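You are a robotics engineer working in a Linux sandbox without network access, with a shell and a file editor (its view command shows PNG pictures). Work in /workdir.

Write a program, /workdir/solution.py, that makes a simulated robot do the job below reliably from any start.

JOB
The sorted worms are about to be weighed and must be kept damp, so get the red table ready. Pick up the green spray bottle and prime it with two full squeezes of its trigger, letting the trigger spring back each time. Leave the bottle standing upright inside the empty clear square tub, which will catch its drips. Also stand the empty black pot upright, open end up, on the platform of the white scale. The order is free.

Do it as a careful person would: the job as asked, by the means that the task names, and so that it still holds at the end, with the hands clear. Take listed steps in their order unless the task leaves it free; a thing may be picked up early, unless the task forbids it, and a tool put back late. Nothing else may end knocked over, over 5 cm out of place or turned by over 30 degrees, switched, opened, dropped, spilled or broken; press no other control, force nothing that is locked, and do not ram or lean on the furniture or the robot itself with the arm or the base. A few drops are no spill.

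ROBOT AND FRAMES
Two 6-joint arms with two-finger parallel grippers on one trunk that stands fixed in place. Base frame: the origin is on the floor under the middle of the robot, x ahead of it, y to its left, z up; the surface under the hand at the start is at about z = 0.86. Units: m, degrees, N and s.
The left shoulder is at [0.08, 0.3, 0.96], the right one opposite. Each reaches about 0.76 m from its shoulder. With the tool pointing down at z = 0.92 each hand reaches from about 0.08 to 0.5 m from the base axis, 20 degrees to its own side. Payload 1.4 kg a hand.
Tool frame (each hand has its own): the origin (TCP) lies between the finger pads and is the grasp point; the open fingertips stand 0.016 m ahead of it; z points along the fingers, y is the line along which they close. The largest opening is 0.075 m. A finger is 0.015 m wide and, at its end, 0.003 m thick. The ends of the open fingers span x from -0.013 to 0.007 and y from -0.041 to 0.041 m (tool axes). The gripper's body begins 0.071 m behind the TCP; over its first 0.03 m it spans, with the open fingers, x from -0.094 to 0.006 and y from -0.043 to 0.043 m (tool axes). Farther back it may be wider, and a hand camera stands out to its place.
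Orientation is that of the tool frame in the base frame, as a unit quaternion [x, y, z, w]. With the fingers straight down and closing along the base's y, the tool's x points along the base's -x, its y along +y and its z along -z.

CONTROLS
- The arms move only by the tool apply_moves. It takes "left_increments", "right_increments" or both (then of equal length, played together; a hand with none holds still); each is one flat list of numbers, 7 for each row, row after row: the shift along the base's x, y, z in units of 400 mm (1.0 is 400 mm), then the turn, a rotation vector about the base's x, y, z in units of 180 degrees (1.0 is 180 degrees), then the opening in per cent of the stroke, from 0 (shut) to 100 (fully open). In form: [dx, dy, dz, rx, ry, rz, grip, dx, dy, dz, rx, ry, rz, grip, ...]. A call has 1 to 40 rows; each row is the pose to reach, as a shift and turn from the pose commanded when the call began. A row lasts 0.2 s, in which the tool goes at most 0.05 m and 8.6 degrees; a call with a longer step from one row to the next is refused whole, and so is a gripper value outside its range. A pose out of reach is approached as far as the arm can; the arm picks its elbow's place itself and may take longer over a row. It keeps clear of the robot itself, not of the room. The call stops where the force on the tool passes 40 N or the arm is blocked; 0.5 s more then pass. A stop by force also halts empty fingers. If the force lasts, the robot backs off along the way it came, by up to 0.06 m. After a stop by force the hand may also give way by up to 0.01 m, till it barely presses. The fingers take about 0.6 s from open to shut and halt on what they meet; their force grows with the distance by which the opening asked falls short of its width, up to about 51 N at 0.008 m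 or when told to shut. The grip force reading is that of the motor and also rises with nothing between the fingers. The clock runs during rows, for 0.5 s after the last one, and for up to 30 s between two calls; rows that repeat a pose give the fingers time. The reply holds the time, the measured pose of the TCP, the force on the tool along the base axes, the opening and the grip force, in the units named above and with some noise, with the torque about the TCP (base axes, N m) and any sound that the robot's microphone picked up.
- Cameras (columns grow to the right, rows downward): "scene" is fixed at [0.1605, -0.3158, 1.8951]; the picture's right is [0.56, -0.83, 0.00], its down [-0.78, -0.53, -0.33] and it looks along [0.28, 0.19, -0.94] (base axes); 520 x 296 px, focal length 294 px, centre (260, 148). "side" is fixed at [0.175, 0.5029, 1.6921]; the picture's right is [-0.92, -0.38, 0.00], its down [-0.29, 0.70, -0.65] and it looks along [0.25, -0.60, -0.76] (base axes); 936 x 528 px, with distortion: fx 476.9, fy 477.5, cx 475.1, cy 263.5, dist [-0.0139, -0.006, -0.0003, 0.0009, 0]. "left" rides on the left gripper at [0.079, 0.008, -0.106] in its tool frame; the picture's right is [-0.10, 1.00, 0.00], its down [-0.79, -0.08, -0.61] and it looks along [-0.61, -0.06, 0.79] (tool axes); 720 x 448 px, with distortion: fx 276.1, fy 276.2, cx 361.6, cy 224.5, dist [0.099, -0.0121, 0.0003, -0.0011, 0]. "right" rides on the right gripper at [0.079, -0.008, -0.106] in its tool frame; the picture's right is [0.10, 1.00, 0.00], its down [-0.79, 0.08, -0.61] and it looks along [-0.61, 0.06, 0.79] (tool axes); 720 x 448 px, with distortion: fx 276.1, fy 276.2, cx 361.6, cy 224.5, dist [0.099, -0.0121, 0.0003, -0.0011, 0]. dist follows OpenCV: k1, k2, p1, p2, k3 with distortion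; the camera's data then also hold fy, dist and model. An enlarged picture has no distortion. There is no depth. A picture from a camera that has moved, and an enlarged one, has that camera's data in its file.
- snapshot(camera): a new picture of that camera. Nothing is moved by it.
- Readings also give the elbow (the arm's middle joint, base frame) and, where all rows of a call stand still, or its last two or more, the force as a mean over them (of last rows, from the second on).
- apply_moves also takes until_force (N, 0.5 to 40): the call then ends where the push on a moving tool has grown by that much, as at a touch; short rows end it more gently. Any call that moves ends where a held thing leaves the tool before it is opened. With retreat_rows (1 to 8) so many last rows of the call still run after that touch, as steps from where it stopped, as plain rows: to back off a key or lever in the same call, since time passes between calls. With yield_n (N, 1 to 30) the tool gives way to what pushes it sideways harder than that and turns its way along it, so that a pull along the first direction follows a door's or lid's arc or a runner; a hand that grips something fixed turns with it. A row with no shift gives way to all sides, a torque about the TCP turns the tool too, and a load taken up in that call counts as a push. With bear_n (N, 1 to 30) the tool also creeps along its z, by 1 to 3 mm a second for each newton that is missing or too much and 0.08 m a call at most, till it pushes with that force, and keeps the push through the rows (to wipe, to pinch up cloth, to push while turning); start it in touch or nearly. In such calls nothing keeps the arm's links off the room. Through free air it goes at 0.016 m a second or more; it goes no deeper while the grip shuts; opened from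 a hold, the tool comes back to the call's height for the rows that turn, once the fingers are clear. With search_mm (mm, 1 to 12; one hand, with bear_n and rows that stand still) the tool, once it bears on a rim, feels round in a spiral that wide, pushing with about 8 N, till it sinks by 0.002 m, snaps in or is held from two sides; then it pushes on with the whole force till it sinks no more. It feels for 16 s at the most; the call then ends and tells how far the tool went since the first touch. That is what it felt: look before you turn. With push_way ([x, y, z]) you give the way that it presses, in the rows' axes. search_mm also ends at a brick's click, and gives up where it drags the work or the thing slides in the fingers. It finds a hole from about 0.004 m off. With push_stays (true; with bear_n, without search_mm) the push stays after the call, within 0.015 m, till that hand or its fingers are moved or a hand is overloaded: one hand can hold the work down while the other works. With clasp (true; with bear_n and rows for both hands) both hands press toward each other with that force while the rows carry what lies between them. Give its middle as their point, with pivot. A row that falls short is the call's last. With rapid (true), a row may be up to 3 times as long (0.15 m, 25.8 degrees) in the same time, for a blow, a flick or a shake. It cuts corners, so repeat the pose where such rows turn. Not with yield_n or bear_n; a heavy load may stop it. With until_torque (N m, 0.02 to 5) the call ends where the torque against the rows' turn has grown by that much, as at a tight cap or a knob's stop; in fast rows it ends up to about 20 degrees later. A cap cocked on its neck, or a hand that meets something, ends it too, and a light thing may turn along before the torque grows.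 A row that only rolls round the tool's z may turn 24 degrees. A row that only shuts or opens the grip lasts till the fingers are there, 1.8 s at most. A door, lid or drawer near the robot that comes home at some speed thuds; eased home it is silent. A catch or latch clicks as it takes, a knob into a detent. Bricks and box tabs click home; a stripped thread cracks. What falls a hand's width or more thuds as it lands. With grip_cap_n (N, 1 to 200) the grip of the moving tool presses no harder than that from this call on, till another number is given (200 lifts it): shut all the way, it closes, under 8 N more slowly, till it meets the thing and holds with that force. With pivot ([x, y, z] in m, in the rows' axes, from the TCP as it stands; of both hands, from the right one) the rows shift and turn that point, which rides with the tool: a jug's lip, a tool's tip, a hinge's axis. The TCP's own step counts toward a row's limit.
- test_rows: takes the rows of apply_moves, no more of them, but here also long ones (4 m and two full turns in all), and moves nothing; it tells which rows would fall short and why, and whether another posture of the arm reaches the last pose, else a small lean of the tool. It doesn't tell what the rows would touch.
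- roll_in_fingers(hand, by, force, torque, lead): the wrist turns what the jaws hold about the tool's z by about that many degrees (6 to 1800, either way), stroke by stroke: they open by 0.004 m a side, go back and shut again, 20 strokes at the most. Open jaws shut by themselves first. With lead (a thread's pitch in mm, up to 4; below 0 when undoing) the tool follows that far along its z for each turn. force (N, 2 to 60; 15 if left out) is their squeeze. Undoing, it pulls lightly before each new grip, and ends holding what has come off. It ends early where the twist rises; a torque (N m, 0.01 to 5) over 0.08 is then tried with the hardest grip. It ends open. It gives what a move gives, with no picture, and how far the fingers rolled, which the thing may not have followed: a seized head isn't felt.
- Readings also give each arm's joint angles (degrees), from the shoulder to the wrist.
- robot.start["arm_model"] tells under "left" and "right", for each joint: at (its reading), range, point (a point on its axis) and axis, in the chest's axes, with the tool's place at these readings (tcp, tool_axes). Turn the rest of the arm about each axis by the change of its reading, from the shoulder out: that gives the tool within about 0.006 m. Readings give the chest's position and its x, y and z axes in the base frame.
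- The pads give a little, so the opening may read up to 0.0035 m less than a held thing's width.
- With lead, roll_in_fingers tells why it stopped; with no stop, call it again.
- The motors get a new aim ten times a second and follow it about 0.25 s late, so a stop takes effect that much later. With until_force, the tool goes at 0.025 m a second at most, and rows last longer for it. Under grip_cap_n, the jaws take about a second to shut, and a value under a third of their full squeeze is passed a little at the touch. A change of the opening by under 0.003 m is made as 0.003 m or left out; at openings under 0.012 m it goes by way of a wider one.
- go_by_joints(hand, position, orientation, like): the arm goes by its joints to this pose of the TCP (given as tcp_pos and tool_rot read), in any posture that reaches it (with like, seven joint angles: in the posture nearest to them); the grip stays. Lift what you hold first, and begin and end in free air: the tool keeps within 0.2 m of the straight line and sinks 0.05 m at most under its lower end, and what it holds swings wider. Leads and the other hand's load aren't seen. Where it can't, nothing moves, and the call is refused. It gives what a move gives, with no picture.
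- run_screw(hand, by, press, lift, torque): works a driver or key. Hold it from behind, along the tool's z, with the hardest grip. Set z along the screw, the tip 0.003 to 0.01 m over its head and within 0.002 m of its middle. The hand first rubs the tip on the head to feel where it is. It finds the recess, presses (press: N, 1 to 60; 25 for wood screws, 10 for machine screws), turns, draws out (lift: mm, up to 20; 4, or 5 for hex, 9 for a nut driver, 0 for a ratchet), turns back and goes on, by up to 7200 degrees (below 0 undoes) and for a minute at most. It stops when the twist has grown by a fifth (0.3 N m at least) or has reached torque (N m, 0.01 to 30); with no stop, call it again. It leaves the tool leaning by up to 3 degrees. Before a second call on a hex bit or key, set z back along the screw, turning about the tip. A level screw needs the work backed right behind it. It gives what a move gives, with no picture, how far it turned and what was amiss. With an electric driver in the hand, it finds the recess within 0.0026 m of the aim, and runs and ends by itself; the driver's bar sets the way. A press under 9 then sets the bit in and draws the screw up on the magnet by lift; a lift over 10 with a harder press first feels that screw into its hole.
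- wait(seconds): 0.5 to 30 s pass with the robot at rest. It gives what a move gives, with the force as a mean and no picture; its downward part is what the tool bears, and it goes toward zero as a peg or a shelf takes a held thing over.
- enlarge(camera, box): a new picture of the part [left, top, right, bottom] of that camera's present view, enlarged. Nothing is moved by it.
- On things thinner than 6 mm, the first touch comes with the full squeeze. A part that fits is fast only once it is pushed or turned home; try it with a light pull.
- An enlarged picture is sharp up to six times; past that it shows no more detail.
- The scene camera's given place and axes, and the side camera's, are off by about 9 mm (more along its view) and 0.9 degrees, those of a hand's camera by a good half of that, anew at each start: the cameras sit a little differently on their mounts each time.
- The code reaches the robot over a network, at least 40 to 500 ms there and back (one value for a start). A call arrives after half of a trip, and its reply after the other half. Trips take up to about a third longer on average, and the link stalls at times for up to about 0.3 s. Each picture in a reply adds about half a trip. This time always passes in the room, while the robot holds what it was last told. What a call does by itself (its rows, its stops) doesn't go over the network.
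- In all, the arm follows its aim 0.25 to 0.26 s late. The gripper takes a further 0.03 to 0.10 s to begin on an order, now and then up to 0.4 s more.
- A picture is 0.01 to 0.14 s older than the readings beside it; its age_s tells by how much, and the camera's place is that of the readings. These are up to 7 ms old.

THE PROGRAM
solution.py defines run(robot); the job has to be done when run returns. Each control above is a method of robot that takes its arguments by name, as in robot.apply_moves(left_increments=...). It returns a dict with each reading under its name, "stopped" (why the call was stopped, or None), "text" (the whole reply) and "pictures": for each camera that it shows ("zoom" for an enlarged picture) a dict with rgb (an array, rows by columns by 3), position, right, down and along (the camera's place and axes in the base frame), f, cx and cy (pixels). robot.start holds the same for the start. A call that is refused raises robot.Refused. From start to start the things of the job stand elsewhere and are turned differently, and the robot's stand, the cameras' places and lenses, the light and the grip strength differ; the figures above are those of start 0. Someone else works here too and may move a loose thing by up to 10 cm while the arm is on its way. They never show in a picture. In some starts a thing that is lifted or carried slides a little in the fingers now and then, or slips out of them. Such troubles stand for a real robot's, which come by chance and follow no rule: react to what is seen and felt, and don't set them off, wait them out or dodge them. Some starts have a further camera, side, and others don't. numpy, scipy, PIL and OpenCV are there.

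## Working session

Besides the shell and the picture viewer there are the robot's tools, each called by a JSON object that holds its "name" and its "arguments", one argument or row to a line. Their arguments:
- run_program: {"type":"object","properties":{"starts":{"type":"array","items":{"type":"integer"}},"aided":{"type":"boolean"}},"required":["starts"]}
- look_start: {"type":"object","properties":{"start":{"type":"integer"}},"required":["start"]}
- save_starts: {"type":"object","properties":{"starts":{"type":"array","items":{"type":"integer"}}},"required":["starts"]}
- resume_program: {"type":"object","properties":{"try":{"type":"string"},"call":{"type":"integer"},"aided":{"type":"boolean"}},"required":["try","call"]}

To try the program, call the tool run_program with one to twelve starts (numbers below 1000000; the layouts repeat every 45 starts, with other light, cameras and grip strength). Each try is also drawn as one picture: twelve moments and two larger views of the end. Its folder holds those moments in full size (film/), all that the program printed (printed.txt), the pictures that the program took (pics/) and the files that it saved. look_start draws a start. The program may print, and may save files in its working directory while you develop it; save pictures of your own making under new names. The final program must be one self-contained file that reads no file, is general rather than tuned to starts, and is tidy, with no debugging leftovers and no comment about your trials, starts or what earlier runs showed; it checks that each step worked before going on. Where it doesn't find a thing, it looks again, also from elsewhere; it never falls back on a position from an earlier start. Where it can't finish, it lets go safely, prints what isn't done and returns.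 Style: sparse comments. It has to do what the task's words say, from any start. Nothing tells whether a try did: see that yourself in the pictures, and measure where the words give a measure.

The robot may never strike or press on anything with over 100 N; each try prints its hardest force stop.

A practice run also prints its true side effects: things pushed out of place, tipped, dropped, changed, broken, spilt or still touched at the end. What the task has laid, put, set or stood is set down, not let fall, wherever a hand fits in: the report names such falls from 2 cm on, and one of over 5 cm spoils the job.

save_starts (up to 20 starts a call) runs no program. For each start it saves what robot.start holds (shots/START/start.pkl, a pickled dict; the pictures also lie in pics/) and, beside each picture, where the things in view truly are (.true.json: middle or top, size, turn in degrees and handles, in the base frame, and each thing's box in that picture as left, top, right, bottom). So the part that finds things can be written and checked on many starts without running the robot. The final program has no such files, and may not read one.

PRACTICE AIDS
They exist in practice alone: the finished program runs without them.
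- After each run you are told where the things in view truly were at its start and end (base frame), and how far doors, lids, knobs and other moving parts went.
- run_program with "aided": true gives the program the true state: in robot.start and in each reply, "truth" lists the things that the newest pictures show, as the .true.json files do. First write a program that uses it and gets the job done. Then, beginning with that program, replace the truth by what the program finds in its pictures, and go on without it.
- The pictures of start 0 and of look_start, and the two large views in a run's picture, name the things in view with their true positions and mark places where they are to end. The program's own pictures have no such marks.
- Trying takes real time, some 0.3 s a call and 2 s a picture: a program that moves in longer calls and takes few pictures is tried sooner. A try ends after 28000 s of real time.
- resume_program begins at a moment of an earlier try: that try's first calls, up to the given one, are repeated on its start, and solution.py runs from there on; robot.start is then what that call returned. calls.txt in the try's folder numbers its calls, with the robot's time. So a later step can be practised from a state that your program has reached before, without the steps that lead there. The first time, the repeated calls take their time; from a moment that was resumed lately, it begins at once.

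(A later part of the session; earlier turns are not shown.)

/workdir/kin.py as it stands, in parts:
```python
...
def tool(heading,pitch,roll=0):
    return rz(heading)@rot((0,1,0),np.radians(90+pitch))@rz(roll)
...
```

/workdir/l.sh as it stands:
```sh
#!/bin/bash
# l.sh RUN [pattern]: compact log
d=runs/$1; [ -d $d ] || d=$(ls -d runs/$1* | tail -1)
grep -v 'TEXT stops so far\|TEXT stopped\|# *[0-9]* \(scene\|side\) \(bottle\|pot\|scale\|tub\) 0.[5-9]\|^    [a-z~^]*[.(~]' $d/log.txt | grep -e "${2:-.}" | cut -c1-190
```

{"name": "run_program", "arguments": {
  "starts": [113,114,115,116,117,118,119,120,121,122,123,124],
  "aided": true
}}

```text
start 113: the program ran to its end; ended at 320 s after 234 calls; force stops 0; side effects: none; picture: runs/038_start113/film.png
truly, at the start (base frame, m): water mister middle [0.701, -0.066, 0.972], turned 26.0 degrees; water mister trigger middle [0.674, -0.079, 1.04], turned to -0.0 degrees (shut 0.0, open 20.0); weigh tub top [0.491, -0.31, 0.864], turned 57.0 degrees; black pot middle [0.563, 0.388, 0.936], turned 52.0 degrees; scale platform top [0.697, 0.138, 0.889], turned 103.0 degrees; clear weighing tub middle [0.491, -0.31, 0.899], turned 57.0 degrees
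truly, at the end (base frame, m): water mister middle [0.5, -0.296, 0.976], turned -137.0 degrees; water mister trigger middle [0.522, -0.275, 1.044], turned to -0.0 degrees (shut 0.0, open 20.0); weigh tub top [0.492, -0.31, 0.864], turned 57.0 degrees; black pot middle [0.697, 0.136, 0.966], turned 44.0 degrees
truly, parts that move: water mister trigger turns from 0 (shut) to 20 (open) degrees: -0 at the start, -0 to 20 on the way, -0 at the end; scale power key slides from 0 (shut) to 2 (open) mm: -0 at the start, -0 to -0 on the way, -0 at the end; tare key slides from 0 (shut) to 2 (open) mm: -0 at the start, -0 to -0 on the way, -0 at the end; small lamp turns from -30 (shut) to 30 (open) degrees: 0 at the start, 0 to 0 on the way, 0 at the end
The job is done.

start 114: the program ran to its end; ended at 262 s after 203 calls; force stops 0; side effects: none; picture: runs/038_start114/film.png
truly, at the start (base frame, m): water mister middle [0.716, -0.118, 0.972], turned -83.0 degrees; water mister trigger middle [0.712, -0.087, 1.04], turned to -0.0 degrees (shut 0.0, open 20.0); weigh tub top [0.554, -0.337, 0.864], turned 157.0 degrees; black pot middle [0.571, 0.321, 0.936], turned 171.0 degrees; scale platform top [0.628, 0.069, 0.889], turned -93.0 degrees; scale power key middle [0.54, 0.155, 0.882], slid to -0.0 (shut 0.0, open 0.002); clear weighing tub middle [0.554, -0.337, 0.899], turned 157.0 degrees; scale middle [0.605, 0.071, 0.875], turned -93.0 degrees; tare key middle [0.532, -0.007, 0.882], slid to -0.0 (shut 0.0, open 0.002)
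truly, at the end (base frame, m): water mister middle [0.563, -0.328, 0.976], turned -140.0 degrees; water mister trigger middle [0.586, -0.308, 1.044], turned to -0.0 degrees (shut 0.0, open 20.0); weigh tub top [0.554, -0.337, 0.864], turned 157.0 degrees; black pot middle [0.621, 0.073, 0.966], turned 152.0 degrees; scale platform top [0.628, 0.069, 0.889], turned -93.0 degrees
truly, parts that move: water mister trigger turns from 0 (shut) to 20 (open) degrees: -0 at the start, -0 to 20 on the way, -0 at the end; scale power key slides from 0 (shut) to 2 (open) mm: -0 at the start, -0 to -0 on the way, -0 at the end; tare key slides from 0 (shut) to 2 (open) mm: -0 at the start, -0 to -0 on the way, -0 at the end; small lamp turns from -30 (shut) to 30 (open) degrees: 0 at the start, 0 to 0 on the way, 0 at the end; small lamp knob turns from 0 (shut) to 90 (open) degrees: 90 at the start, 90 to 90 on the way, 90 at the end
The job is done.

start 115: the program ran to its end; ended at 256 s after 168 calls; force stops 0; side effects: none; picture: runs/038_start115/film.png
truly, at the start (base frame, m): water mister middle [0.684, -0.154, 0.972], turned -162.0 degrees; water mister trigger middle [0.713, -0.145, 1.04], turned to -0.0 degrees (shut 0.0, open 20.0); weigh tub top [0.498, -0.21, 0.864], turned 95.0 degrees; black pot middle [0.51, 0.307, 0.936], turned 91.0 degrees; scale platform top [0.663, 0.053, 0.889], turned 1.0 degrees; clear weighing tub middle [0.498, -0.21, 0.899], turned 95.0 degrees; scale power key middle [0.584, -0.041, 0.882], slid to -0.0 (shut 0.0, open 0.002); scale middle [0.663, 0.03, 0.875], turned 1.0 degrees
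truly, at the end (base frame, m): water mister middle [0.513, -0.219, 0.976], turned -130.0 degrees; water mister trigger middle [0.533, -0.196, 1.044], turned to -0.0 degrees (shut 0.0, open 20.0); weigh tub top [0.498, -0.21, 0.864], turned 95.0 degrees; black pot middle [0.671, 0.038, 0.966], turned 49.0 degrees; scale platform top [0.663, 0.053, 0.889], turned 1.0 degrees
truly, parts that move: water mister trigger turns from 0 (shut) to 20 (open) degrees: -0 at the start, -0 to 20 on the way, -0 at the end; scale power key slides from 0 (shut) to 2 (open) mm: -0 at the start, -0 to -0 on the way, -0 at the end; tare key slides from 0 (shut) to 2 (open) mm: -0 at the start, -0 to -0 on the way, -0 at the end; small lamp turns from -30 (shut) to 30 (open) degrees: 0 at the start, 0 to 0 on the way, 0 at the end
The job is done.

start 116: the program ran to its end; ended at 352 s after 204 calls; force stops 0; side effects: none; picture: runs/038_start116/film.png
truly, at the start (base frame, m): water mister middle [0.702, -0.102, 0.972], turned 72.0 degrees; water mister trigger middle [0.693, -0.131, 1.04], turned to -0.0 degrees (shut 0.0, open 20.0); weigh tub top [0.475, -0.166, 0.864], turned -103.0 degrees; black pot middle [0.481, 0.362, 0.936], turned -99.0 degrees; scale platform top [0.663, 0.07, 0.889], turned -90.0 degrees; clear weighing tub middle [0.475, -0.166, 0.899], turned -103.0 degrees; scale power key middle [0.57, 0.151, 0.882], slid to -0.0 (shut 0.0, open 0.002); tare key middle [0.57, -0.011, 0.882], slid to -0.0 (shut 0.0, open 0.002); scale middle [0.639, 0.07, 0.875], turned -90.0 degrees
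truly, at the end (base frame, m): water mister middle [0.485, -0.169, 0.976], turned -128.0 degrees; water mister trigger middle [0.503, -0.144, 1.044], turned to -0.0 degrees (shut 0.0, open 20.0); weigh tub top [0.479, -0.177, 0.864], turned -109.0 degrees; black pot middle [0.664, 0.071, 0.966], turned -147.0 degrees
truly, parts that move: water mister trigger turns from 0 (shut) to 20 (open) degrees: -0 at the start, -0 to 20 on the way, -0 at the end; scale power key slides from 0 (shut) to 2 (open) mm: -0 at the start, -0 to -0 on the way, -0 at the end; tare key slides from 0 (shut) to 2 (open) mm: -0 at the start, -0 to -0 on the way, -0 at the end; small lamp turns from -30 (shut) to 30 (open) degrees: 0 at the start, 0 to 0 on the way, 0 at the end
The job is done.

start 117: the program ran to its end; ended at 314 s after 201 calls; force stops 0; side effects: none; picture: runs/038_start117/film.png
truly, at the start (base frame, m): water mister middle [0.713, -0.106, 0.972], turned 124.0 degrees; water mister trigger middle [0.73, -0.131, 1.04], turned to -0.0 degrees (shut 0.0, open 20.0); weigh tub top [0.459, -0.298, 0.864], turned 70.0 degrees; black pot middle [0.486, 0.284, 0.936], turned 98.0 degrees; scale platform top [0.453, 0.05, 0.889], turned 41.0 degrees; clear weighing tub middle [0.459, -0.298, 0.899], turned 70.0 degrees; scale power key middle [0.452, -0.073, 0.882], slid to -0.0 (shut 0.0, open 0.002); scale middle [0.469, 0.032, 0.875], turned 41.0 degrees; tare key middle [0.575, 0.034, 0.882], slid to -0.0 (shut 0.0, open 0.002)
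truly, at the end (base frame, m): water mister middle [0.468, -0.302, 0.976], turned -132.0 degrees; water mister trigger middle [0.489, -0.28, 1.044], turned to -0.0 degrees (shut 0.0, open 20.0); weigh tub top [0.454, -0.3, 0.864], turned 72.0 degrees; black pot middle [0.454, 0.049, 0.966], turned 63.0 degrees
truly, parts that move: water mister trigger turns from 0 (shut) to 20 (open) degrees: -0 at the start, -0 to 20 on the way, -0 at the end; scale power key slides from 0 (shut) to 2 (open) mm: -0 at the start, -0 to -0 on the way, -0 at the end; tare key slides from 0 (shut) to 2 (open) mm: -0 at the start, -0 to -0 on the way, -0 at the end; small lamp turns from -30 (shut) to 30 (open) degrees: 0 at the start, 0 to 0 on the way, 0 at the end; small lamp knob turns from 0 (shut) to 90 (open) degrees: 90 at the start, 90 to 90 on the way, 90 at the end
The job is done.

start 118: the program ran to its end; ended at 399 s after 340 calls; force stops 0; side effects: none; picture: runs/038_start118/film.png
truly, at the start (base frame, m): water mister middle [0.743, -0.183, 0.972], turned -132.0 degrees; water mister trigger middle [0.763, -0.16, 1.04], turned to -0.0 degrees (shut 0.0, open 20.0); weigh tub top [0.438, -0.255, 0.864], turned 132.0 degrees; black pot middle [0.432, 0.173, 0.936], turned -151.0 degrees; scale platform top [0.684, 0.007, 0.889], turned 170.0 degrees; clear weighing tub middle [0.438, -0.255, 0.899], turned 132.0 degrees; tare key middle [0.621, 0.112, 0.882], slid to -0.0 (shut 0.0, open 0.002)
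truly, at the end (base frame, m): water mister middle [0.452, -0.244, 0.976], turned -139.0 degrees; water mister trigger middle [0.475, -0.224, 1.044], turned to -0.0 degrees (shut 0.0, open 20.0); black pot middle [0.666, -0.01, 0.966], turned 140.0 degrees; scale platform top [0.684, 0.007, 0.889], turned 170.0 degrees
truly, parts that move: water mister trigger turns from 0 (shut) to 20 (open) degrees: -0 at the start, -0 to 20 on the way, -0 at the end; tare key slides from 0 (shut) to 2 (open) mm: -0 at the start, -0 to -0 on the way, -0 at the end; scale power key slides from 0 (shut) to 2 (open) mm: -0 at the start, -0 to -0 on the way, -0 at the end; small lamp turns from -30 (shut) to 30 (open) degrees: 0 at the start, 0 to 0 on the way, 0 at the end; small lamp knob turns from 0 (shut) to 90 (open) degrees: 90 at the start, 90 to 90 on the way, 90 at the end
The job is done.

start 119: the program ran to its end; ended at 359 s after 223 calls; force stops 0; side effects: none; picture: runs/038_start119/film.png
truly, at the start (base frame, m): water mister middle [0.683, -0.037, 0.972], turned -71.0 degrees; water mister trigger middle [0.673, -0.008, 1.04], turned to -0.0 degrees (shut 0.0, open 20.0); weigh tub top [0.465, -0.206, 0.864], turned 30.0 degrees; black pot middle [0.543, 0.331, 0.936], turned -85.0 degrees; scale platform top [0.461, 0.095, 0.889], turned 86.0 degrees; clear weighing tub middle [0.465, -0.206, 0.899], turned 30.0 degrees; scale middle [0.484, 0.093, 0.875], turned 86.0 degrees; tare key middle [0.559, 0.169, 0.882], slid to -0.0 (shut 0.0, open 0.002); scale power key middle [0.547, 0.007, 0.882], slid to -0.0 (shut 0.0, open 0.002)
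truly, at the end (base frame, m): water mister middle [0.465, -0.193, 0.976], turned -128.0 degrees; water mister trigger middle [0.484, -0.168, 1.044], turned to -0.0 degrees (shut 0.0, open 20.0); black pot middle [0.467, 0.089, 0.966], turned -110.0 degrees; scale platform top [0.461, 0.095, 0.889], turned 86.0 degrees
truly, parts that move: water mister trigger turns from 0 (shut) to 20 (open) degrees: -0 at the start, -0 to 20 on the way, -0 at the end; tare key slides from 0 (shut) to 2 (open) mm: -0 at the start, -0 to -0 on the way, -0 at the end; scale power key slides from 0 (shut) to 2 (open) mm: -0 at the start, -0 to -0 on the way, -0 at the end; small lamp turns from -30 (shut) to 30 (open) degrees: 0 at the start, 0 to 0 on the way, 0 at the end; big lamp turns from -30 (shut) to 30 (open) degrees: -0 at the start, -0 to -0 on the way, -0 at the end; small lamp knob turns from 0 (shut) to 90 (open) degrees: 90 at the start, 90 to 90 on the way, 90 at the end
The job is done.

start 120: the program ran to its end; ended at 290 s after 207 calls; force stops 0; side effects: none; picture: runs/038_start120/film.png
truly, at the start (base frame, m): water mister middle [0.703, -0.164, 0.972], turned -9.0 degrees; water mister trigger middle [0.672, -0.159, 1.04], turned to -0.0 degrees (shut 0.0, open 20.0); weigh tub top [0.502, -0.342, 0.864], turned 119.0 degrees; black pot middle [0.397, 0.256, 0.936], turned 176.0 degrees; scale platform top [0.474, -0.001, 0.889], turned 33.0 degrees; clear weighing tub middle [0.502, -0.342, 0.899], turned 119.0 degrees; scale middle [0.487, -0.021, 0.875], turned 33.0 degrees; scale power key middle [0.457, -0.122, 0.882], slid to -0.0 (shut 0.0, open 0.002)
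truly, at the end (base frame, m): water mister middle [0.508, -0.343, 0.976], turned -150.0 degrees; water mister trigger middle [0.535, -0.327, 1.044], turned to -0.0 degrees (shut 0.0, open 20.0); weigh tub top [0.503, -0.342, 0.864], turned 119.0 degrees; black pot middle [0.476, -0.001, 0.966], turned 128.0 degrees
truly, parts that move: water mister trigger turns from 0 (shut) to 20 (open) degrees: -0 at the start, -0 to 20 on the way, -0 at the end; scale power key slides from 0 (shut) to 2 (open) mm: -0 at the start, -0 to -0 on the way, -0 at the end; tare key slides from 0 (shut) to 2 (open) mm: -0 at the start, -0 to -0 on the way, -0 at the end; small lamp turns from -30 (shut) to 30 (open) degrees: 0 at the start, 0 to 0 on the way, 0 at the end; big lamp turns from -30 (shut) to 30 (open) degrees: -0 at the start, -0 to -0 on the way, -0 at the end; small lamp knob turns from 0 (shut) to 90 (open) degrees: 90 at the start, 90 to 90 on the way, 90 at the end
The job is done.

start 121: the program ran to its end; ended at 252 s after 202 calls; force stops 0; side effects: none; picture: runs/038_start121/film.png
truly, at the start (base frame, m): water mister middle [0.711, -0.038, 0.972], turned 161.0 degrees; water mister trigger middle [0.74, -0.047, 1.04], turned to -0.0 degrees (shut 0.0, open 20.0); weigh tub top [0.523, -0.24, 0.864], turned 1.0 degrees; black pot middle [0.617, 0.332, 0.936], turned 166.0 degrees; scale platform top [0.5, 0.068, 0.889], turned 89.0 degrees; clear weighing tub middle [0.523, -0.24, 0.899], turned 1.0 degrees; tare key middle [0.593, 0.148, 0.882], slid to -0.0 (shut 0.0, open 0.002); scale middle [0.523, 0.068, 0.875], turned 89.0 degrees; scale power key middle [0.591, -0.014, 0.882], slid to -0.0 (shut 0.0, open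 0.002)
truly, at the end (base frame, m): water mister middle [0.525, -0.245, 0.976], turned -128.0 degrees; water mister trigger middle [0.544, -0.221, 1.044], turned to -0.0 degrees (shut 0.0, open 20.0); weigh tub top [0.523, -0.24, 0.864], turned 1.0 degrees; black pot middle [0.504, 0.068, 0.966], turned 138.0 degrees
truly, parts that move: water mister trigger turns from 0 (shut) to 20 (open) degrees: -0 at the start, -0 to 20 on the way, -0 at the end; tare key slides from 0 (shut) to 2 (open) mm: -0 at the start, -0 to -0 on the way, -0 at the end; scale power key slides from 0 (shut) to 2 (open) mm: -0 at the start, -0 to -0 on the way, -0 at the end; small lamp turns from -30 (shut) to 30 (open) degrees: 0 at the start, 0 to 0 on the way, 0 at the end; small lamp knob turns from 0 (shut) to 90 (open) degrees: 90 at the start, 90 to 90 on the way, 90 at the end
The job is done.

start 122: the program ran to its end; ended at 237 s after 176 calls; force stops 0; side effects: none; picture: runs/038_start122/film.png
truly, at the start (base frame, m): water mister middle [0.674, -0.184, 0.972], turned -170.0 degrees; water mister trigger middle [0.705, -0.178, 1.04], turned to -0.0 degrees (shut 0.0, open 20.0); weigh tub top [0.487, -0.412, 0.864], turned 104.0 degrees; black pot middle [0.453, 0.337, 0.936], turned -135.0 degrees; scale platform top [0.76, 0.011, 0.889], turned -83.0 degrees; clear weighing tub middle [0.487, -0.412, 0.899], turned 104.0 degrees; tare key middle [0.679, -0.081, 0.882], slid to -0.0 (shut 0.0, open 0.002); scale power key middle [0.658, 0.079, 0.882], slid to -0.0 (shut 0.0, open 0.002); scale middle [0.737, 0.008, 0.875], turned -83.0 degrees
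truly, at the end (base frame, m): water mister middle [0.493, -0.405, 0.976], turned -150.0 degrees; water mister trigger middle [0.519, -0.389, 1.044], turned to -0.0 degrees (shut 0.0, open 20.0); black pot middle [0.774, 0.035, 0.966], turned -106.0 degrees; scale platform top [0.76, 0.011, 0.889], turned -83.0 degrees
truly, parts that move: water mister trigger turns from 0 (shut) to 20 (open) degrees: -0 at the start, -0 to 20 on the way, -0 at the end; tare key slides from 0 (shut) to 2 (open) mm: -0 at the start, -0 to -0 on the way, -0 at the end; scale power key slides from 0 (shut) to 2 (open) mm: -0 at the start, -0 to -0 on the way, -0 at the end; small lamp turns from -30 (shut) to 30 (open) degrees: 0 at the start, 0 to 0 on the way, 0 at the end; small lamp knob turns from 0 (shut) to 90 (open) degrees: 90 at the start, 90 to 90 on the way, 90 at the end
The job is done.

start 123: the program ran to its end; ended at 268 s after 190 calls; force stops 0; side effects: none; picture: runs/038_start123/film.png
truly, at the start (base frame, m): water mister middle [0.713, -0.105, 0.972], turned -88.0 degrees; water mister trigger middle [0.712, -0.074, 1.04], turned to -0.0 degrees (shut 0.0, open 20.0); weigh tub top [0.581, -0.291, 0.864], turned 97.0 degrees; black pot middle [0.487, 0.367, 0.936], turned 109.0 degrees; scale platform top [0.682, 0.053, 0.889], turned 179.0 degrees; clear weighing tub middle [0.581, -0.291, 0.899], turned 97.0 degrees; tare key middle [0.602, 0.146, 0.882], slid to -0.0 (shut 0.0, open 0.002); scale middle [0.682, 0.076, 0.875], turned 179.0 degrees
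truly, at the end (base frame, m): water mister middle [0.593, -0.292, 0.976], turned -140.0 degrees; water mister trigger middle [0.617, -0.272, 1.044], turned to -0.0 degrees (shut 0.0, open 20.0); weigh tub top [0.581, -0.291, 0.864], turned 96.0 degrees; black pot middle [0.666, 0.05, 0.966], turned 54.0 degrees
truly, parts that move: water mister trigger turns from 0 (shut) to 20 (open) degrees: -0 at the start, -0 to 20 on the way, -0 at the end; tare key slides from 0 (shut) to 2 (open) mm: -0 at the start, -0 to -0 on the way, -0 at the end; scale power key slides from 0 (shut) to 2 (open) mm: -0 at the start, -0 to -0 on the way, -0 at the end; small lamp turns from -30 (shut) to 30 (open) degrees: 0 at the start, 0 to 0 on the way, 0 at the end
The job is done.

start 124: the program ran to its end; ended at 310 s after 244 calls; force stops 0; side effects: none; picture: runs/038_start124/film.png
truly, at the start (base frame, m): water mister middle [0.828, -0.16, 0.972], turned -157.0 degrees; water mister trigger middle [0.856, -0.148, 1.04], turned to -0.0 degrees (shut 0.0, open 20.0); weigh tub top [0.569, -0.282, 0.864], turned 174.0 degrees; black pot middle [0.437, 0.264, 0.936], turned 100.0 degrees; scale platform top [0.763, 0.108, 0.889], turned 27.0 degrees; clear weighing tub middle [0.569, -0.282, 0.899], turned 174.0 degrees
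truly, at the end (base frame, m): water mister middle [0.575, -0.278, 0.976], turned -140.0 degrees; water mister trigger middle [0.599, -0.258, 1.044], turned to -0.0 degrees (shut 0.0, open 20.0); black pot middle [0.756, 0.089, 0.966], turned 114.0 degrees; scale platform top [0.763, 0.108, 0.889], turned 27.0 degrees
truly, parts that move: water mister trigger turns from 0 (shut) to 20 (open) degrees: -0 at the start, -0 to 20 on the way, -0 at the end; scale power key slides from 0 (shut) to 2 (open) mm: -0 at the start, -0 to -0 on the way, -0 at the end; tare key slides from 0 (shut) to 2 (open) mm: -0 at the start, -0 to -0 on the way, -0 at the end; small lamp turns from -30 (shut) to 30 (open) degrees: 0 at the start, 0 to 0 on the way, 0 at the end; small lamp knob turns from 0 (shut) to 90 (open) degrees: 90 at the start, 90 to 90 on the way, 90 at the end
The job is done.
```

```bash
cd /workdir && cat > st.sh <<'EOF'
#!/bin/bash
for r in runs/$1_*; do echo "${r#runs/} $(grep 'take \|^Setback\|resume\|Traceback' $r/log.txt | grep -v resume | sed 's/Setback: stopped in \(row [0-9]*\).*left the tool.*/SLIP \1/; s/Setback: the//' | awk '{ if ($2=="take") printf "%s%s%s,%s ", substr($4,1,1),substr($3,1,1),substr($5,4,2),$6; else printf "[%s] ", substr($0,1,60)}') | $(tail -1 $r/log.txt | cut -c1-30)"; done
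EOF
chmod +x st.sh; ./st.sh 038; ./l.sh 038_start122 | sed -n '/take pot/,$p' | cut -c1-170
```

```text
038_start113 rb20,a-180 rb14,a-90 rb20,a0 lp14,a0  | The job is done.
038_start114 rb14,a-90 rb20,a0 lp14,a0  | The job is done.
038_start115 rb20,a0 lp14,a0  | The job is done.
038_start116 rb14,a100 rb20,a0 lp14,a15  | The job is done.
038_start117 rb14,a70 rb20,a0 lp14,a0  | The job is done.
038_start118 rb20,a0 lp14,a0 lp14,a0 lp14,a0 lp14,a0  | The job is done.
038_start119 rb14,a-40 rb20,a0 lp14,a0  | The job is done.
038_start120 rb14,a-100 rb20,a0 lp14,a0  | The job is done.
038_start121 rb20,a0 rb20,a0 lp14,a0  | The job is done.
038_start122 rb20,a0 lp14,a0  | The job is done.
038_start123 rb14,a-90 rb20,a0 lp14,a0  | The job is done.
038_start124 rb20,a0 rb20,a0 [SLIP row 9] rb20,a0 lp14,a0  | The job is done.
164s take pot left z0.146 a0 p16
   #46 track pot 0.79 (0.460,0.352,0.875 y-5 t4) d[-6.9 19.8 -1.9]
   #47 track pot 0.55 (0.451,0.347,0.873 y-7 t4) d[-9.  -5.1 -1.6]
176s grasp error [-4.1 -4.8 -2.1] [-0.5  1.4 -2.3]
   #48 track pot 0.50 (0.450,0.350,0.873 y-6 t4) d[-1.2  3.2 -0.3]
182s grasp error [-1.8  2.9 -0.7] [0.3 0.3 1. ]
184s shut 0.0085
    truth black [0.452, 0.336, 0.937] -136.0 1 [0.86, 1.015]
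   #49 track pot 0.50 (0.450,0.349,0.873 y-8 t4) d[-0.4 -2.1 -0.5]
184s load 0.0085 [ 0.3 -1.5 -0.6] [-0.3 -0.4 -1.9]
    truth black [0.467, 0.355, 0.949] -133.0 18 [0.852, 1.046]
   #50 track pot 0.53 (0.478,0.387,0.893 y-5 t21) d[29.3 39.6 -8.9]
187s load 0.0064 [ 1.1 -2.5 -1.8] [15.1 -9.5  4.5]
   #51 scene align pot 0.65 (0.487,0.383,0.878 y-4 t18) d[-3.6  9.3  0.7]
187s align scene pot 0.6499 [-8.2 -3.1  0. ]
   #53 side align pot 0.40 (0.476,0.365,0.887 y-5 t19) d[2.6 0.9 8.9]
187s align side pot 0.4032 [ 5.8 18.3  0. ]
187s observe {bottle:(0.494,-0.409,0.864 y30 t0) pot:(0.479,0.380,0.878 y-5 t17) scale:(0.745,0.011,0.862 y-83 t0) tub:(0.496,-0.411,0.860 y14 t0)} {scale:2}
    truth black [0.746, 0.031, 0.979] -114.0 10 [0.89, 1.068]
   #55 track pot 0.55 (0.763,0.030,0.949 y15 t11) d[0.9 2.6 0. ]
197s load 0.0063 [ 0.8 -0.4  0.7] [1.  0.  0.3]
   #56 scene align pot 0.63 (0.770,0.032,0.940 y14 t7) d[-5.8  1.7  3.3]
197s align scene pot 0.6324 [ -3.  -11.2   0. ]
   #58 side align pot 0.55 (0.762,0.030,0.945 y16 t10) d[0.2 6.2 8.4]
197s align side pot 0.5519 [ 6.6 -3.9  0. ]
197s observe {bottle:(0.496,-0.425,0.864 y30 t0) pot:(0.767,0.021,0.937 y15 t10) scale:(0.750,-0.005,0.861 y97 t0) tub:(0.498,-0.426,0.861 y14 t0)} {scale:2}
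    truth black [0.719, 0.025, 1.005] -114.0 7 [0.92, 1.091]
   #60 track pot 0.57 (0.724,0.026,0.945 y15 t7) d[ 0.2  0.6 -0. ]
202s load 0.0063 [-0.1 -0.1  0.2] [ 0.2 -0.   0.3]
   #61 scene align pot 0.61 (0.735,0.025,0.925 y15 t4) d[-2.2 -2.6 -6.8]
202s align scene pot 0.6109 [-6.7 -9.8  0. ]
   #63 side align pot 0.51 (0.723,0.031,0.944 y16 t5) d[ 2.5  3.9 12.1]
202s align side pot 0.5082 [ 6.1 -7.6  0. ]
202s observe {bottle:(0.494,-0.424,0.864 y30 t0) pot:(0.727,0.016,0.932 y15 t5) scale:(0.747,-0.005,0.861 y-83 t0) tub:(0.496,-0.426,0.861 y14 t0)} {scale:2}
    truth black [0.746, 0.024, 0.999] -114.0 10 [0.909, 1.09]
   #65 track pot 0.56 (0.760,0.028,0.949 y15 t10) d[-0.1  0.2 -0.3]
207s load 0.0063 [ 0.4  0.  -0.2] [ 0.1  0.1 -0.2]
   #66 scene align pot 0.68 (0.770,0.041,0.944 y17 t11) d[-7.2 13.2  7.4]
207s align scene pot 0.6815 [ -8.  -21.9   0. ]
   #68 side align pot 0.53 (0.758,0.024,0.943 y17 t8) d[0.4 5.5 7. ]
207s align side pot 0.5291 [ 6.6 -1.8 -0. ]
207s observe {bottle:(0.494,-0.430,0.864 y30 t0) pot:(0.763,0.018,0.936 y15 t10) scale:(0.747,-0.011,0.861 y-83 t0) tub:(0.495,-0.432,0.861 y14 t0)} {scale:2}
219s lower -6 [ 0.3  0.  10.3] [-1.1 -1.7  0.1]
222s let go [-1.4  0.3  0.6]
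231s parked left [1.7 1.6 1.4]
   #77 side scale 0.42 (0.743,-0.040,0.877 y-83 t0) d[ 4.  11.8 16.4]
231s observe {bottle:(0.494,-0.430,0.864 y30 t0) pot:(0.782,0.019,0.889 y-0 t0) scale:(0.745,-0.012,0.861 y-83 t0) tub:(0.496,-0.432,0.860 y14 t0)} {bottle:2 pot:2 scale:
The job is done.
```

```bash
cd /workdir && ./l.sh 038_start118 | sed -n '/take pot/,$p' | grep -v "grasp error\|shut\|parked\|track pot" | sed 's/bottle:([^)]*) //; s/ tub:([^)]*)//' | cut -c1-150 | head -90
```

```text
162s take pot left z0.144 a0 p22
    truth black [0.432, 0.175, 0.938] -149.0 2 [0.859, 1.017]
174s load 0.0089 [-3.5  1.3 -8.8] [-2.5  2.6 11.1]
    truth black [0.431, 0.175, 0.967] -149.0 2 [0.889, 1.046]
178s load 0.0089 [-0.6  1.7 -1.3] [-1.9  1.9  0.2]
   #51 scene align pot 0.51 (0.428,0.160,0.884 y8 t6) d[-7.7  1.5  6.1]
178s align scene pot 0.5067 [-18.7   5.    0. ]
   #53 side align pot 0.40 (0.437,0.156,0.891 y7 t6) d[ 7.8  6.6 13.7]
178s align side pot 0.4012 [-25.5  16.2   0. ]
178s observe {pot:(0.411,0.167,0.877 y8 t6) scale:(0.677,0.031,0.861 y170 t0)} {scale:2}
    truth black [0.681, -0.004, 1.026] 173.0 9 [0.938, 1.114]
186s load 0.0089 [ 0.5 -0.8  0. ] [ 0.4 -1.1  0.4]
   #56 scene align pot 0.43 (0.692,-0.013,0.937 y-29 t3) d[ 1.4 -0.9  1.8]
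186s align scene pot 0.4287 [-21.1  19.7   0. ]
   #58 side align pot 0.44 (0.709,-0.007,0.941 y-28 t8) d[3.9 2.2 6.1]
186s align side pot 0.4449 [-38.3  17.6   0. ]
186s observe {pot:(0.672,0.007,0.935 y-29 t2) scale:(0.665,0.015,0.860 y170 t0)} {scale:2}
197s lower -6 [-2.7  1.3 -7.5] [ 0.5  0.7 -0. ]
199s lower -14 [-1.3  1.3 -7.7] [ 0.  -0.1 -0. ]
200s lower -22 [ 0.7 -0.2 -8.1] [-0.6 -1.3  0. ]
201s lower -30 [ 2.4 -1.  -8.3] [-1.1 -2.1 -0. ]
205s let go [ 0.2 -0.4  1.6]
   #65 side pot 0.49 (0.697,-0.033,0.886 y7 t0) d[ 0.7 -1.1 -2.5]
215s observe {pot:(0.663,-0.018,0.888 y-6 t0) scale:(0.670,0.042,0.860 y170 t0)} {bottle:2 pot:2 scale:2 tub:2}
    truth black [0.682, -0.03, 0.966] 151.0 0 [0.89, 1.043]
   #69 scene align pot 0.60 (0.696,-0.041,0.876 y-7 t1) d[  4.3  -0.  -12.7]
224s align scene pot 0.6 [-5.3 14.   0. ]
   #70 side align pot 0.48 (0.697,-0.032,0.888 y-8 t1) d[ 2.4  0.2 -1.5]
224s align side pot 0.4834 [-12.3   2.5   0. ]
224s observe {pot:(0.684,-0.029,0.889 y-6 t0) scale:(0.690,0.031,0.860 y170 t0)} {}
224s take pot left z0.146 a0 p16
    truth black [0.681, -0.029, 0.969] 147.0 3 [0.889, 1.049]
241s load 0.0079 [-0.3  3.1 -1.5] [-1.  -0.9 -2.8]
    truth black [0.691, -0.011, 0.996] 150.0 16 [0.903, 1.09]
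244s load 0.0063 [ 1.6 -1.4  1.9] [12.4 -9.2  6.2]
   #76 scene align pot 0.51 (0.711,-0.005,0.923 y-1 t16) d[ 1.   2.2 -2.4]
244s align scene pot 0.5057 [ 8.9 12.1  0. ]
   #78 side align pot 0.43 (0.717,0.007,0.925 y-2 t16) d[ 0.2  2.8 -0.6]
244s align side pot 0.4341 [ 1.7 -0.6  0. ]
244s observe {pot:(0.719,0.007,0.926 y-1 t15) scale:(0.705,0.030,0.860 y170 t0)} {scale:2}
    truth black [0.665, 0.009, 0.989] 149.0 4 [0.906, 1.073]
248s load 0.0063 [-4.5 -1.4 -2.8] [  2.4  -3.8 -13.6]
   #81 scene align pot 0.54 (0.678,0.005,0.905 y-14 t4) d[-4.9 -2.2 -6.1]
248s align scene pot 0.5372 [-4.3 15.2  0. ]
   #83 side align pot 0.43 (0.680,0.016,0.915 y-13 t4) d[-3.2  3.2  3.8]
248s align side pot 0.434 [-10.1   5.2   0. ]
248s observe {pot:(0.670,0.019,0.912 y-14 t5) scale:(0.689,0.013,0.860 y170 t0)} {scale:2}
258s lower -6 [-1.1 -2.1 -2.8] [-0.  0.  0.]
259s lower -14 [-0.1 -2.9 -3.9] [-0.7 -0.9  0.1]
260s lower -22 [ 0.6 -3.1 -4.7] [-1.3 -1.7  0.1]
264s let go [-2.4  0.   0.2]
273s observe {pot:(0.666,-0.008,0.889 y3 t0) scale:(0.692,0.033,0.860 y170 t0)} {bottle:2 pot:2 scale:2 tub:2}
    truth black [0.662, -0.011, 0.966] 148.0 0 [0.89, 1.043]
   #94 scene align pot 0.54 (0.674,-0.023,0.882 y3 t1) d[ 1.8 -3.8 -7.2]
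283s align scene pot 0.5395 [-9.8 12.9  0. ]
   #95 side align pot 0.45 (0.676,-0.012,0.891 y3 t2) d[-1.6 -2.8  1.6]
283s align side pot 0.4534 [-15.9   1.9   0. ]
283s observe {pot:(0.661,-0.011,0.889 y3 t0) scale:(0.686,0.030,0.860 y170 t0)} {}
283s take pot left z0.144 a0 p22
    truth black [0.661, -0.009, 0.968] 147.0 2 [0.888, 1.048]
300s load 0.0106 [-1.1  3.9 -1.3] [-0.6 -1.1 -0.8]
    truth black [0.668, -0.001, 1.005] 151.0 7 [0.918, 1.091]
303s load 0.0089 [ 1.  -0.9 -0. ] [ 5.4 -3.5  3.2]
   #101 scene align pot 0.49 (0.686,-0.004,0.919 y8 t8) d[ 7.4 -2.7 -8.3]
303s align scene pot 0.4911 [ 0.9 16.8  0. ]
   #103 side align pot 0.48 (0.688,0.007,0.933 y10 t8) d[2.8 4.7 4.8]
303s align side pot 0.4768 [-6.1  6.9  0. ]
303s observe {pot:(0.683,0.011,0.928 y9 t7) scale:(0.697,0.035,0.860 y170 t0)} {scale:2}
    truth black [0.674, 0.004, 1.006] 156.0 5 [0.922, 1.09]
307s load 0.0089 [-0.2 -0.2  0.4] [ 0.4 -0.3 -0. ]
   #106 scene align pot 0.44 (0.692,-0.006,0.921 y15 t5) d[ 2.5 -2.3 -7.4]
307s align scene pot 0.4401 [ 2.1 20.2  0. ]
   #108 side align pot 0.52 (0.694,0.005,0.932 y15 t6) d[-2.6 -0.7  3.7]
307s align side pot 0.5186 [-4.5  9.7  0. ]
307s observe {pot:(0.690,0.013,0.929 y15 t5) scale:(0.693,0.007,0.860 y169 t0)} {scale:2}
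319s lower -6 [ 0.9 -0.9 -0.2] [-0.2 -0.6 -0.1]
320s lower -14 [ 3.1 -1.2 -0.5] [-0.7 -1.5 -0.1]
321s lower -22 [ 2.5 -0.9 -1. ] [-1.2 -2.4 -0.1]
325s let go [-2.1  0.3  0.7]
334s observe {pot:(0.689,-0.014,0.889 y2 t0) scale:(0.698,0.038,0.860 y170 t0)} {bottle:2 pot:2 scale:2 tub:2}
    truth black [0.678, -0.022, 0.966] 144.0 0 [0.89, 1.043]
   #119 scene align pot 0.50 (0.690,-0.034,0.884 y2 t1) d[ 5.5 -1.4 -5.2]
344s align scene pot 0.5034 [-0.9 15.2  0. ]
   #120 side align pot 0.47 (0.693,-0.024,0.887 y3 t1) d[ 2.1 -2.1 -2.2]
344s align side pot 0.4688 [-6.1  3.6  0. ]
344s observe {pot:(0.687,-0.019,0.889 y2 t0) scale:(0.696,0.033,0.860 y170 t0)} {}
344s take pot left z0.146 a0 p16
    truth black [0.676, -0.02, 0.968] 139.0 2 [0.889, 1.047]
363s load 0.0109 [ 0.   3.7 -1. ] [ 0.  -1.3 -3.1]
    truth black [0.689, -0.01, 0.998] 147.0 10 [0.91, 1.085]
```

```bash
cd /workdir && grep -n "#5[2-9] \|#6[0-8] \|#10[2-9] " runs/038_start118/log.txt | cut -c1-120; cat m.py; python3 m.py 038_start118 52,54,57,59,107,109 3
```

```text
113:   #52 scene scale 0.98 (0.698,0.018,0.857 y170 t0) d[ 1.1  0.5 -2.9]
114:   #53 side align pot 0.40 (0.437,0.156,0.891 y7 t6) d[ 7.8  6.6 13.7]
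116:   #54 side scale 0.94 (0.701,0.030,0.862 y170 t1) d[-0.1  0.2  0.6]
119:   #55 track pot 0.52 (0.669,0.010,0.929 y-29 t1) d[2.7 0.4 1. ]
121:   #56 scene align pot 0.43 (0.692,-0.013,0.937 y-29 t3) d[ 1.4 -0.9  1.8]
123:   #57 scene scale 0.92 (0.696,0.018,0.861 y170 t0) d[  8.5 -17.    0.7]
124:   #58 side align pot 0.44 (0.709,-0.007,0.941 y-28 t8) d[3.9 2.2 6.1]
126:   #59 side scale 0.86 (0.693,-0.027,0.859 y-10 t0) d[ 0.5  1.8 -0.8]
134:   #60 scene bottle 0.64 (0.456,-0.260,0.860 y40 t1) d[ 2.6 -1.3 -3.9]
135:   #61 scene pot 0.56 (0.695,-0.041,0.879 y-6 t1) d[ 3.7 -0.8 -9.5]
136:   #62 scene scale 0.94 (0.697,0.018,0.859 y170 t0) d[ 0.7 -0.3 -1.6]
137:   #63 scene tub 0.96 (0.448,-0.265,0.859 y41 t0) d[-0.7  0.5 -0.8]
138:   #64 side bottle 0.74 (0.463,-0.255,0.859 y42 t0) d[ 0.1 -3.4 -4.5]
139:   #65 side pot 0.49 (0.697,-0.033,0.886 y7 t0) d[ 0.7 -1.1 -2.5]
140:   #66 side scale 0.94 (0.701,0.030,0.862 y170 t1) d[-0.5  0.4  1.8]
141:   #67 side tub 0.96 (0.456,-0.256,0.860 y42 t0) d[0.2 1.  0.4]
144:   #68 track pot 0.64 (0.678,-0.028,0.882 y-6 t2) d[14.8 -9.9 -6.2]
216:   #102 scene scale 0.99 (0.697,0.018,0.861 y170 t0) d[ 0.7 -0.3  1.4]
217:   #103 side align pot 0.48 (0.688,0.007,0.933 y10 t8) d[2.8 4.7 4.8]
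219:   #104 side scale 0.95 (0.702,0.029,0.859 y170 t0) d[ 0.4 -0.5 -1. ]
222:   #105 track pot 0.56 (0.683,0.012,0.925 y15 t2) d[0.7 0.8 0.1]
224:   #106 scene align pot 0.44 (0.692,-0.006,0.921 y15 t5) d[ 2.5 -2.3 -7.4]
226:   #107 scene scale 0.99 (0.697,0.018,0.861 y169 t0) d[-1.1  0.2  1.3]
227:   #108 side align pot 0.52 (0.694,0.005,0.932 y15 t6) d[-2.6 -0.7  3.7]
229:   #109 side scale 0.90 (0.693,-0.027,0.860 y-10 t0) d[ 0.7  1.9 -0.6]
import sys,glob,cv2,numpy as np
# m.py RUNGLOB first last [cols]
d=sorted(glob.glob('runs/'+sys.argv[1]+'*'))[-1]
fs=sorted(glob.glob(d+'/v[0-9]*.jpg'))
if ',' in sys.argv[2]: want=[int(x) for x in sys.argv[2].split(',') if x]; cols=int(sys.argv[3]) if len(sys.argv)>3 else 3
else: want=range(int(sys.argv[2]),int(sys.argv[3])+1); cols=int(sys.argv[4]) if len(sys.argv)>4 else 3
ims=[cv2.imread(f) for f in fs if int(f.split('/')[-1][1:4]) in want]
while len(ims)%cols: ims.append(ims[0]*0)
cv2.imwrite('view/m.jpg',np.vstack([np.hstack(ims[i:i+cols]) for i in range(0,len(ims),cols)]))
print(d,len(ims))
runs/038_start118 6
```

View /workdir/view/m.jpg

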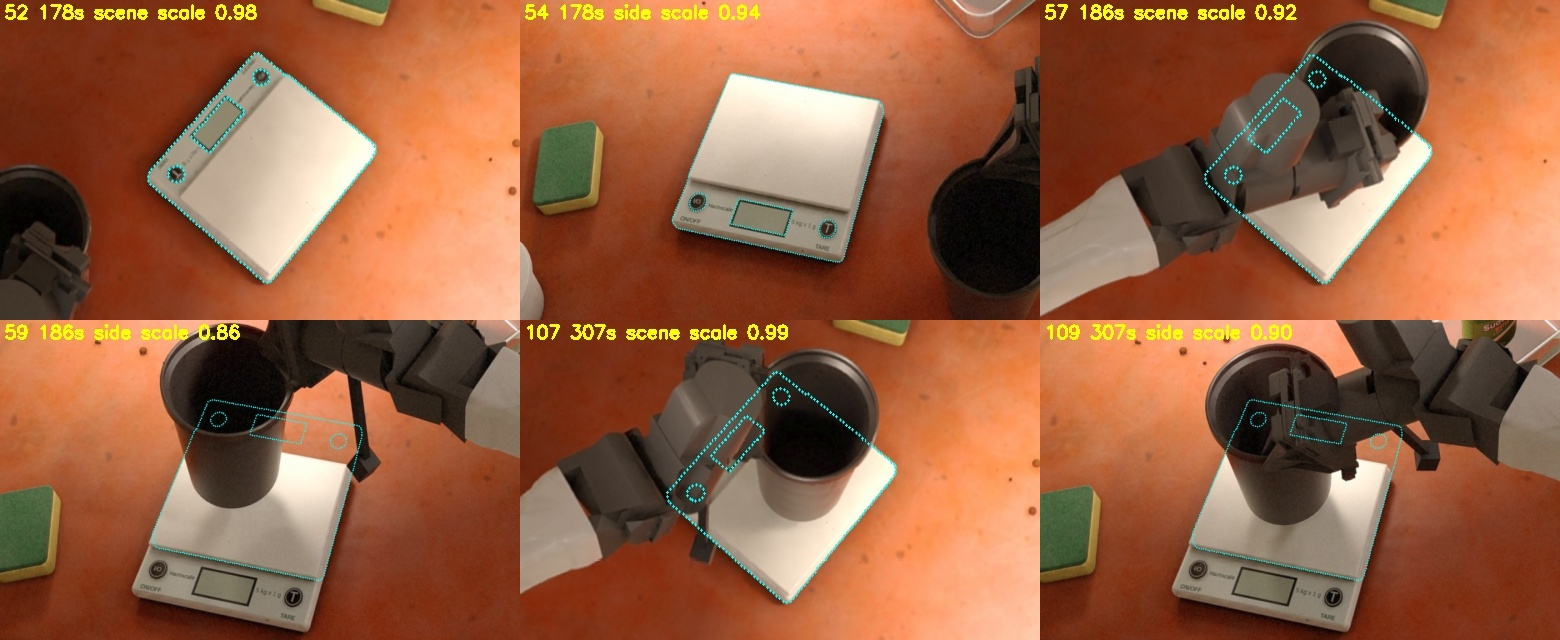

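```bash
cd /workdir && python3 - <<'EOF'
import glob,re,numpy as np
for r in sorted(glob.glob('runs/03[3-58]_*')):
    first={}; out=[]
    for l in open(r+'/log.txt'):
        m=re.match(r'\s+#(\d+) (scene|side) (scale|tub) ([\d.]+) \(([-\d.]+),([-\d.]+),([-\d.]+) y(-?\d+)',l)
        if m:
            k=m[2],m[3]; v=np.array([float(m[5]),float(m[6]),float(m[8])]); sc=float(m[4])
            if sc<(.45 if m[3]=='scale' else .4): continue
            if k not in first: first[k]=v; continue
            d=np.hypot(*(v-first[k])[:2]); a=(v[2]-first[k][2]+180)%360-180
            if m[3]=='tub': a=(a+45)%90-45
            if d>.014 or abs(a)>10: out.append(f'#{m[1]} {m[2][:2]} {m[3][:2]} {sc} d{d*1000:.0f} a{a:.0f}')
    if out: print(r[5:],'; '.join(out[:7]))
EOF
```

```text
033_start14 #60 si sc 0.63 d44 a2
033_start21 #98 si sc 0.81 d16 a-1
033_start42 #82 sc sc 0.97 d1 a-180; #87 sc sc 0.85 d0 a-180
033_start77 #58 si sc 0.69 d16 a-2
034_start49 #53 sc sc 0.97 d3 a-180; #56 sc sc 0.99 d4 a-180
034_start55 #69 sc sc 0.99 d12 a90
035_start15 #60 sc sc 0.73 d3 a179
035_start33 #91 sc sc 0.97 d3 a-180
035_start46 #81 sc sc 0.99 d11 a-90
035_start79 #87 si sc 0.7 d18 a1
038_start115 #60 si sc 0.71 d19 a1
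038_start118 #59 si sc 0.86 d58 a-180; #84 si sc 0.89 d58 a-180; #109 si sc 0.9 d58 a-180; #134 si sc 0.86 d57 a-180
038_start119 #82 sc sc 0.51 d13 a89
038_start122 #57 sc sc 0.95 d1 a-180; #59 si sc 0.62 d33 a-1; #64 si sc 0.63 d32 a-1; #69 si sc 0.62 d34 a-1; #76 si sc 0.56 d12 a179
```

```bash
cd /workdir && for s in 116 117; do echo == $s; grep "tub\|take\|truth w\|lower\|let go\|align s" runs/038_start$s/log.txt | grep -v "observe" | sed '/take pot/,$d' | cut -c1-100 | tail -n +4 | head -50; done
```

```text
== 116
53s align scene bottle 0.6495 [-18.   4.   0.]
53s align side bottle 0.5905 [-16.5  -0.9   0. ]
53s take bottle right z0.143 a100 p-0
78s align scene bottle 0.5107 [-10.5  11.    0. ]
   #17 scene tub 0.90 (0.489,-0.176,0.869 y77 t1) d[-3.5  1.4  8.4]
78s align side bottle 0.3798 [-11.    5.5   0. ]
   #20 side tub 0.96 (0.486,-0.165,0.863 y78 t0) d[-0.8  2.9  2. ]
    truth water [0.668, -0.244, 0.974] 137.0 3 [0.859, 1.089]
102s lower -6 [-1.2  1.3  0.5] [0.2 0.3 0.5]
103s lower -14 [-1.3  1.2  0. ] [0.2 0.2 0.5]
107s let go [0.  0.2 0.6]
   #28 scene tub 0.87 (0.492,-0.188,0.870 y71 t1) d[-5.   1.7 10.3]
   #32 side tub 0.96 (0.490,-0.175,0.863 y71 t0) d[-1.1  3.7  2.4]
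    truth water [0.662, -0.245, 0.972] 136.0 0 [0.86, 1.085]
133s align scene bottle 0.3794 [-19.9   4.1   0. ]
133s align side bottle 0.5101 [-18.4  -2.    0. ]
133s take bottle right z0.205 a0 p15
    truth water [0.66, -0.246, 0.972] 135.0 0 [0.86, 1.085]
   #41 scene tub 0.88 (0.496,-0.189,0.863 y72 t1) d[-0.6 -0.1  3.2]
   #44 side tub 0.96 (0.490,-0.175,0.864 y71 t0) d[-1.1  4.5  2.7]
    truth water [0.665, -0.117, 0.973] -131.0 2 [0.859, 1.088]
    truth water [0.669, -0.114, 1.011] -130.0 2 [0.898, 1.124]
    truth water [0.667, -0.113, 1.008] -130.0 2 [0.894, 1.121]
    truth water [0.667, -0.113, 1.007] -130.0 2 [0.894, 1.121]
    truth water [0.668, -0.113, 1.008] -130.0 2 [0.895, 1.121]
217s let go [ 2.2  3.2 -0.2]
    truth water [0.67, -0.11, 1.009] -130.0 3 [0.894, 1.123]
230s align scene bottle 0.5504 [-17.2  15.4   0. ]
   #55 scene tub 0.91 (0.493,-0.188,0.868 y71 t0) d[-3.1  1.2  7.8]
230s align side bottle 0.5741 [-12.2   4.9   0. ]
   #57 side tub 0.95 (0.490,-0.175,0.863 y71 t0) d[-0.9  4.3  2.5]
    truth water [0.492, -0.169, 1.082] -130.0 2 [0.968, 1.197]
   #59 scene confirm tub 0.94 (0.495,-0.188,0.860 y71 t0) d[-0.5  0.7  0.1]
253s lower -6 [-4.5 -0.2 -1.2] [ 0.2 -0.5  0.1]
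255s lower -14 [-4.8  0.5 -1.7] [ 1.  -1.1  0.7]
257s lower -22 [-4.6  1.7 -2.3] [ 1.5 -2.   0.8]
260s let go [-3.9  0.  -2.9]
   #63 scene tub 0.90 (0.495,-0.188,0.866 y71 t1) d[-1.5  0.6  6.4]
   #67 side tub 0.95 (0.491,-0.175,0.863 y71 t1) d[-0.8  4.   3.1]
    truth water [0.485, -0.169, 0.976] -128.0 0 [0.864, 1.089]
281s align side pot 0.5964 [-9.   3.4  0. ]
== 117
48s align scene bottle 0.5621 [-11.3 -12.8  -0. ]
48s align side bottle 0.6005 [1.8 3.7 0. ]
48s take bottle right z0.143 a70 p-0
    truth water [0.713, -0.106, 0.973] 124.0 1 [0.86, 1.085]
72s align scene bottle 0.566 [ -3.4 -14.2   0. ]
   #18 scene tub 0.76 (0.470,-0.294,0.850 y72 t1) d[-6.7 -7.7 -9.2]
72s align side bottle 0.5811 [10.   2.4  0. ]
   #21 side tub 0.87 (0.467,-0.300,0.872 y72 t0) d[11.2  5.5 11.1]
    truth water [0.715, -0.147, 0.973] 173.0 2 [0.859, 1.087]
91s lower -6 [-1.5  2.7  4.3] [ 0.7 -0.3  0.6]
93s lower -14 [-2.   2.5  4.1] [ 0.9 -0.5  0.7]
96s let go [0.3 0.3 1.4]
   #26 scene tub 0.97 (0.471,-0.293,0.850 y72 t1) d[-3.1 -6.4 -7. ]
   #30 side tub 0.89 (0.465,-0.301,0.871 y72 t0) d[10.3  4.5  9.9]
    truth water [0.719, -0.151, 0.972] 172.0 0 [0.86, 1.085]
118s align scene bottle 0.6354 [-11.  -17.1   0. ]
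118s align side bottle 0.5044 [2.2 0.6 0. ]
118s take bottle right z0.205 a0 p15
    truth water [0.719, -0.152, 0.972] 173.0 0 [0.86, 1.085]
138s align scene bottle 0.5232 [-13.6 -16.9   0. ]
   #40 scene tub 0.95 (0.472,-0.291,0.853 y72 t1) d[-5.4 -4.6 -7.1]
138s align side bottle 0.4071 [-0.4  0.1  0. ]
   #43 side tub 0.93 (0.467,-0.300,0.872 y72 t0) d[11.8  6.1 11.5]
    truth water [0.631, -0.113, 0.973] -122.0 3 [0.859, 1.087]
    truth water [0.634, -0.113, 1.005] -122.0 3 [0.891, 1.119]
    truth water [0.634, -0.113, 1.006] -122.0 3 [0.891, 1.12]
    truth water [0.634, -0.113, 1.006] -122.0 3 [0.892, 1.12]
    truth water [0.639, -0.11, 1.009] -122.0 5 [0.892, 1.125]
    truth water [0.639, -0.11, 1.009] -122.0 5 [0.892, 1.126]
193s let go [ 0.1  1.  -1.8]
    truth water [0.64, -0.11, 1.01] -122.0 5 [0.893, 1.127]
205s align scene bottle 0.603 [-13.4  -7.2   0. ]
   #53 scene tub 0.96 (0.471,-0.292,0.851 y72 t1) d[-6.4 -5.5 -7.8]
205s align side bottle 0.6456 [-1.6 12.4  0. ]
   #55 side tub 0.87 (0.465,-0.301,0.870 y72 t0) d[ 9.9  5.4 10.1]
    truth water [0.461, -0.299, 1.073] -133.0 5 [0.955, 1.19]
   #57 scene confirm tub 0.84 (0.474,-0.287,0.858 y72 t0) d[ 3.2 -1.6 -2.1]
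227s lower -6 [-0.7  0.7  3.9] [-0.1 -1.7  0.2]
229s lower -14 [-0.2  1.5  3.4] [ 0.5 -2.4  0.6]
232s let go [-2.5  1.4 -0.1]
   #61 scene tub 0.96 (0.471,-0.292,0.850 y72 t1) d[-3.4 -7.6 -7.8]
   #65 side tub 0.82 (0.465,-0.301,0.870 y71 t0) d[9.4 4.1 9.3]
    truth water [0.468, -0.302, 0.976] -132.0 0 [0.864, 1.089]
253s align scene pot 0.5557 [-9.4  0.2  0. ]
253s align side pot 0.578 [1.1 5.4 0. ]
```

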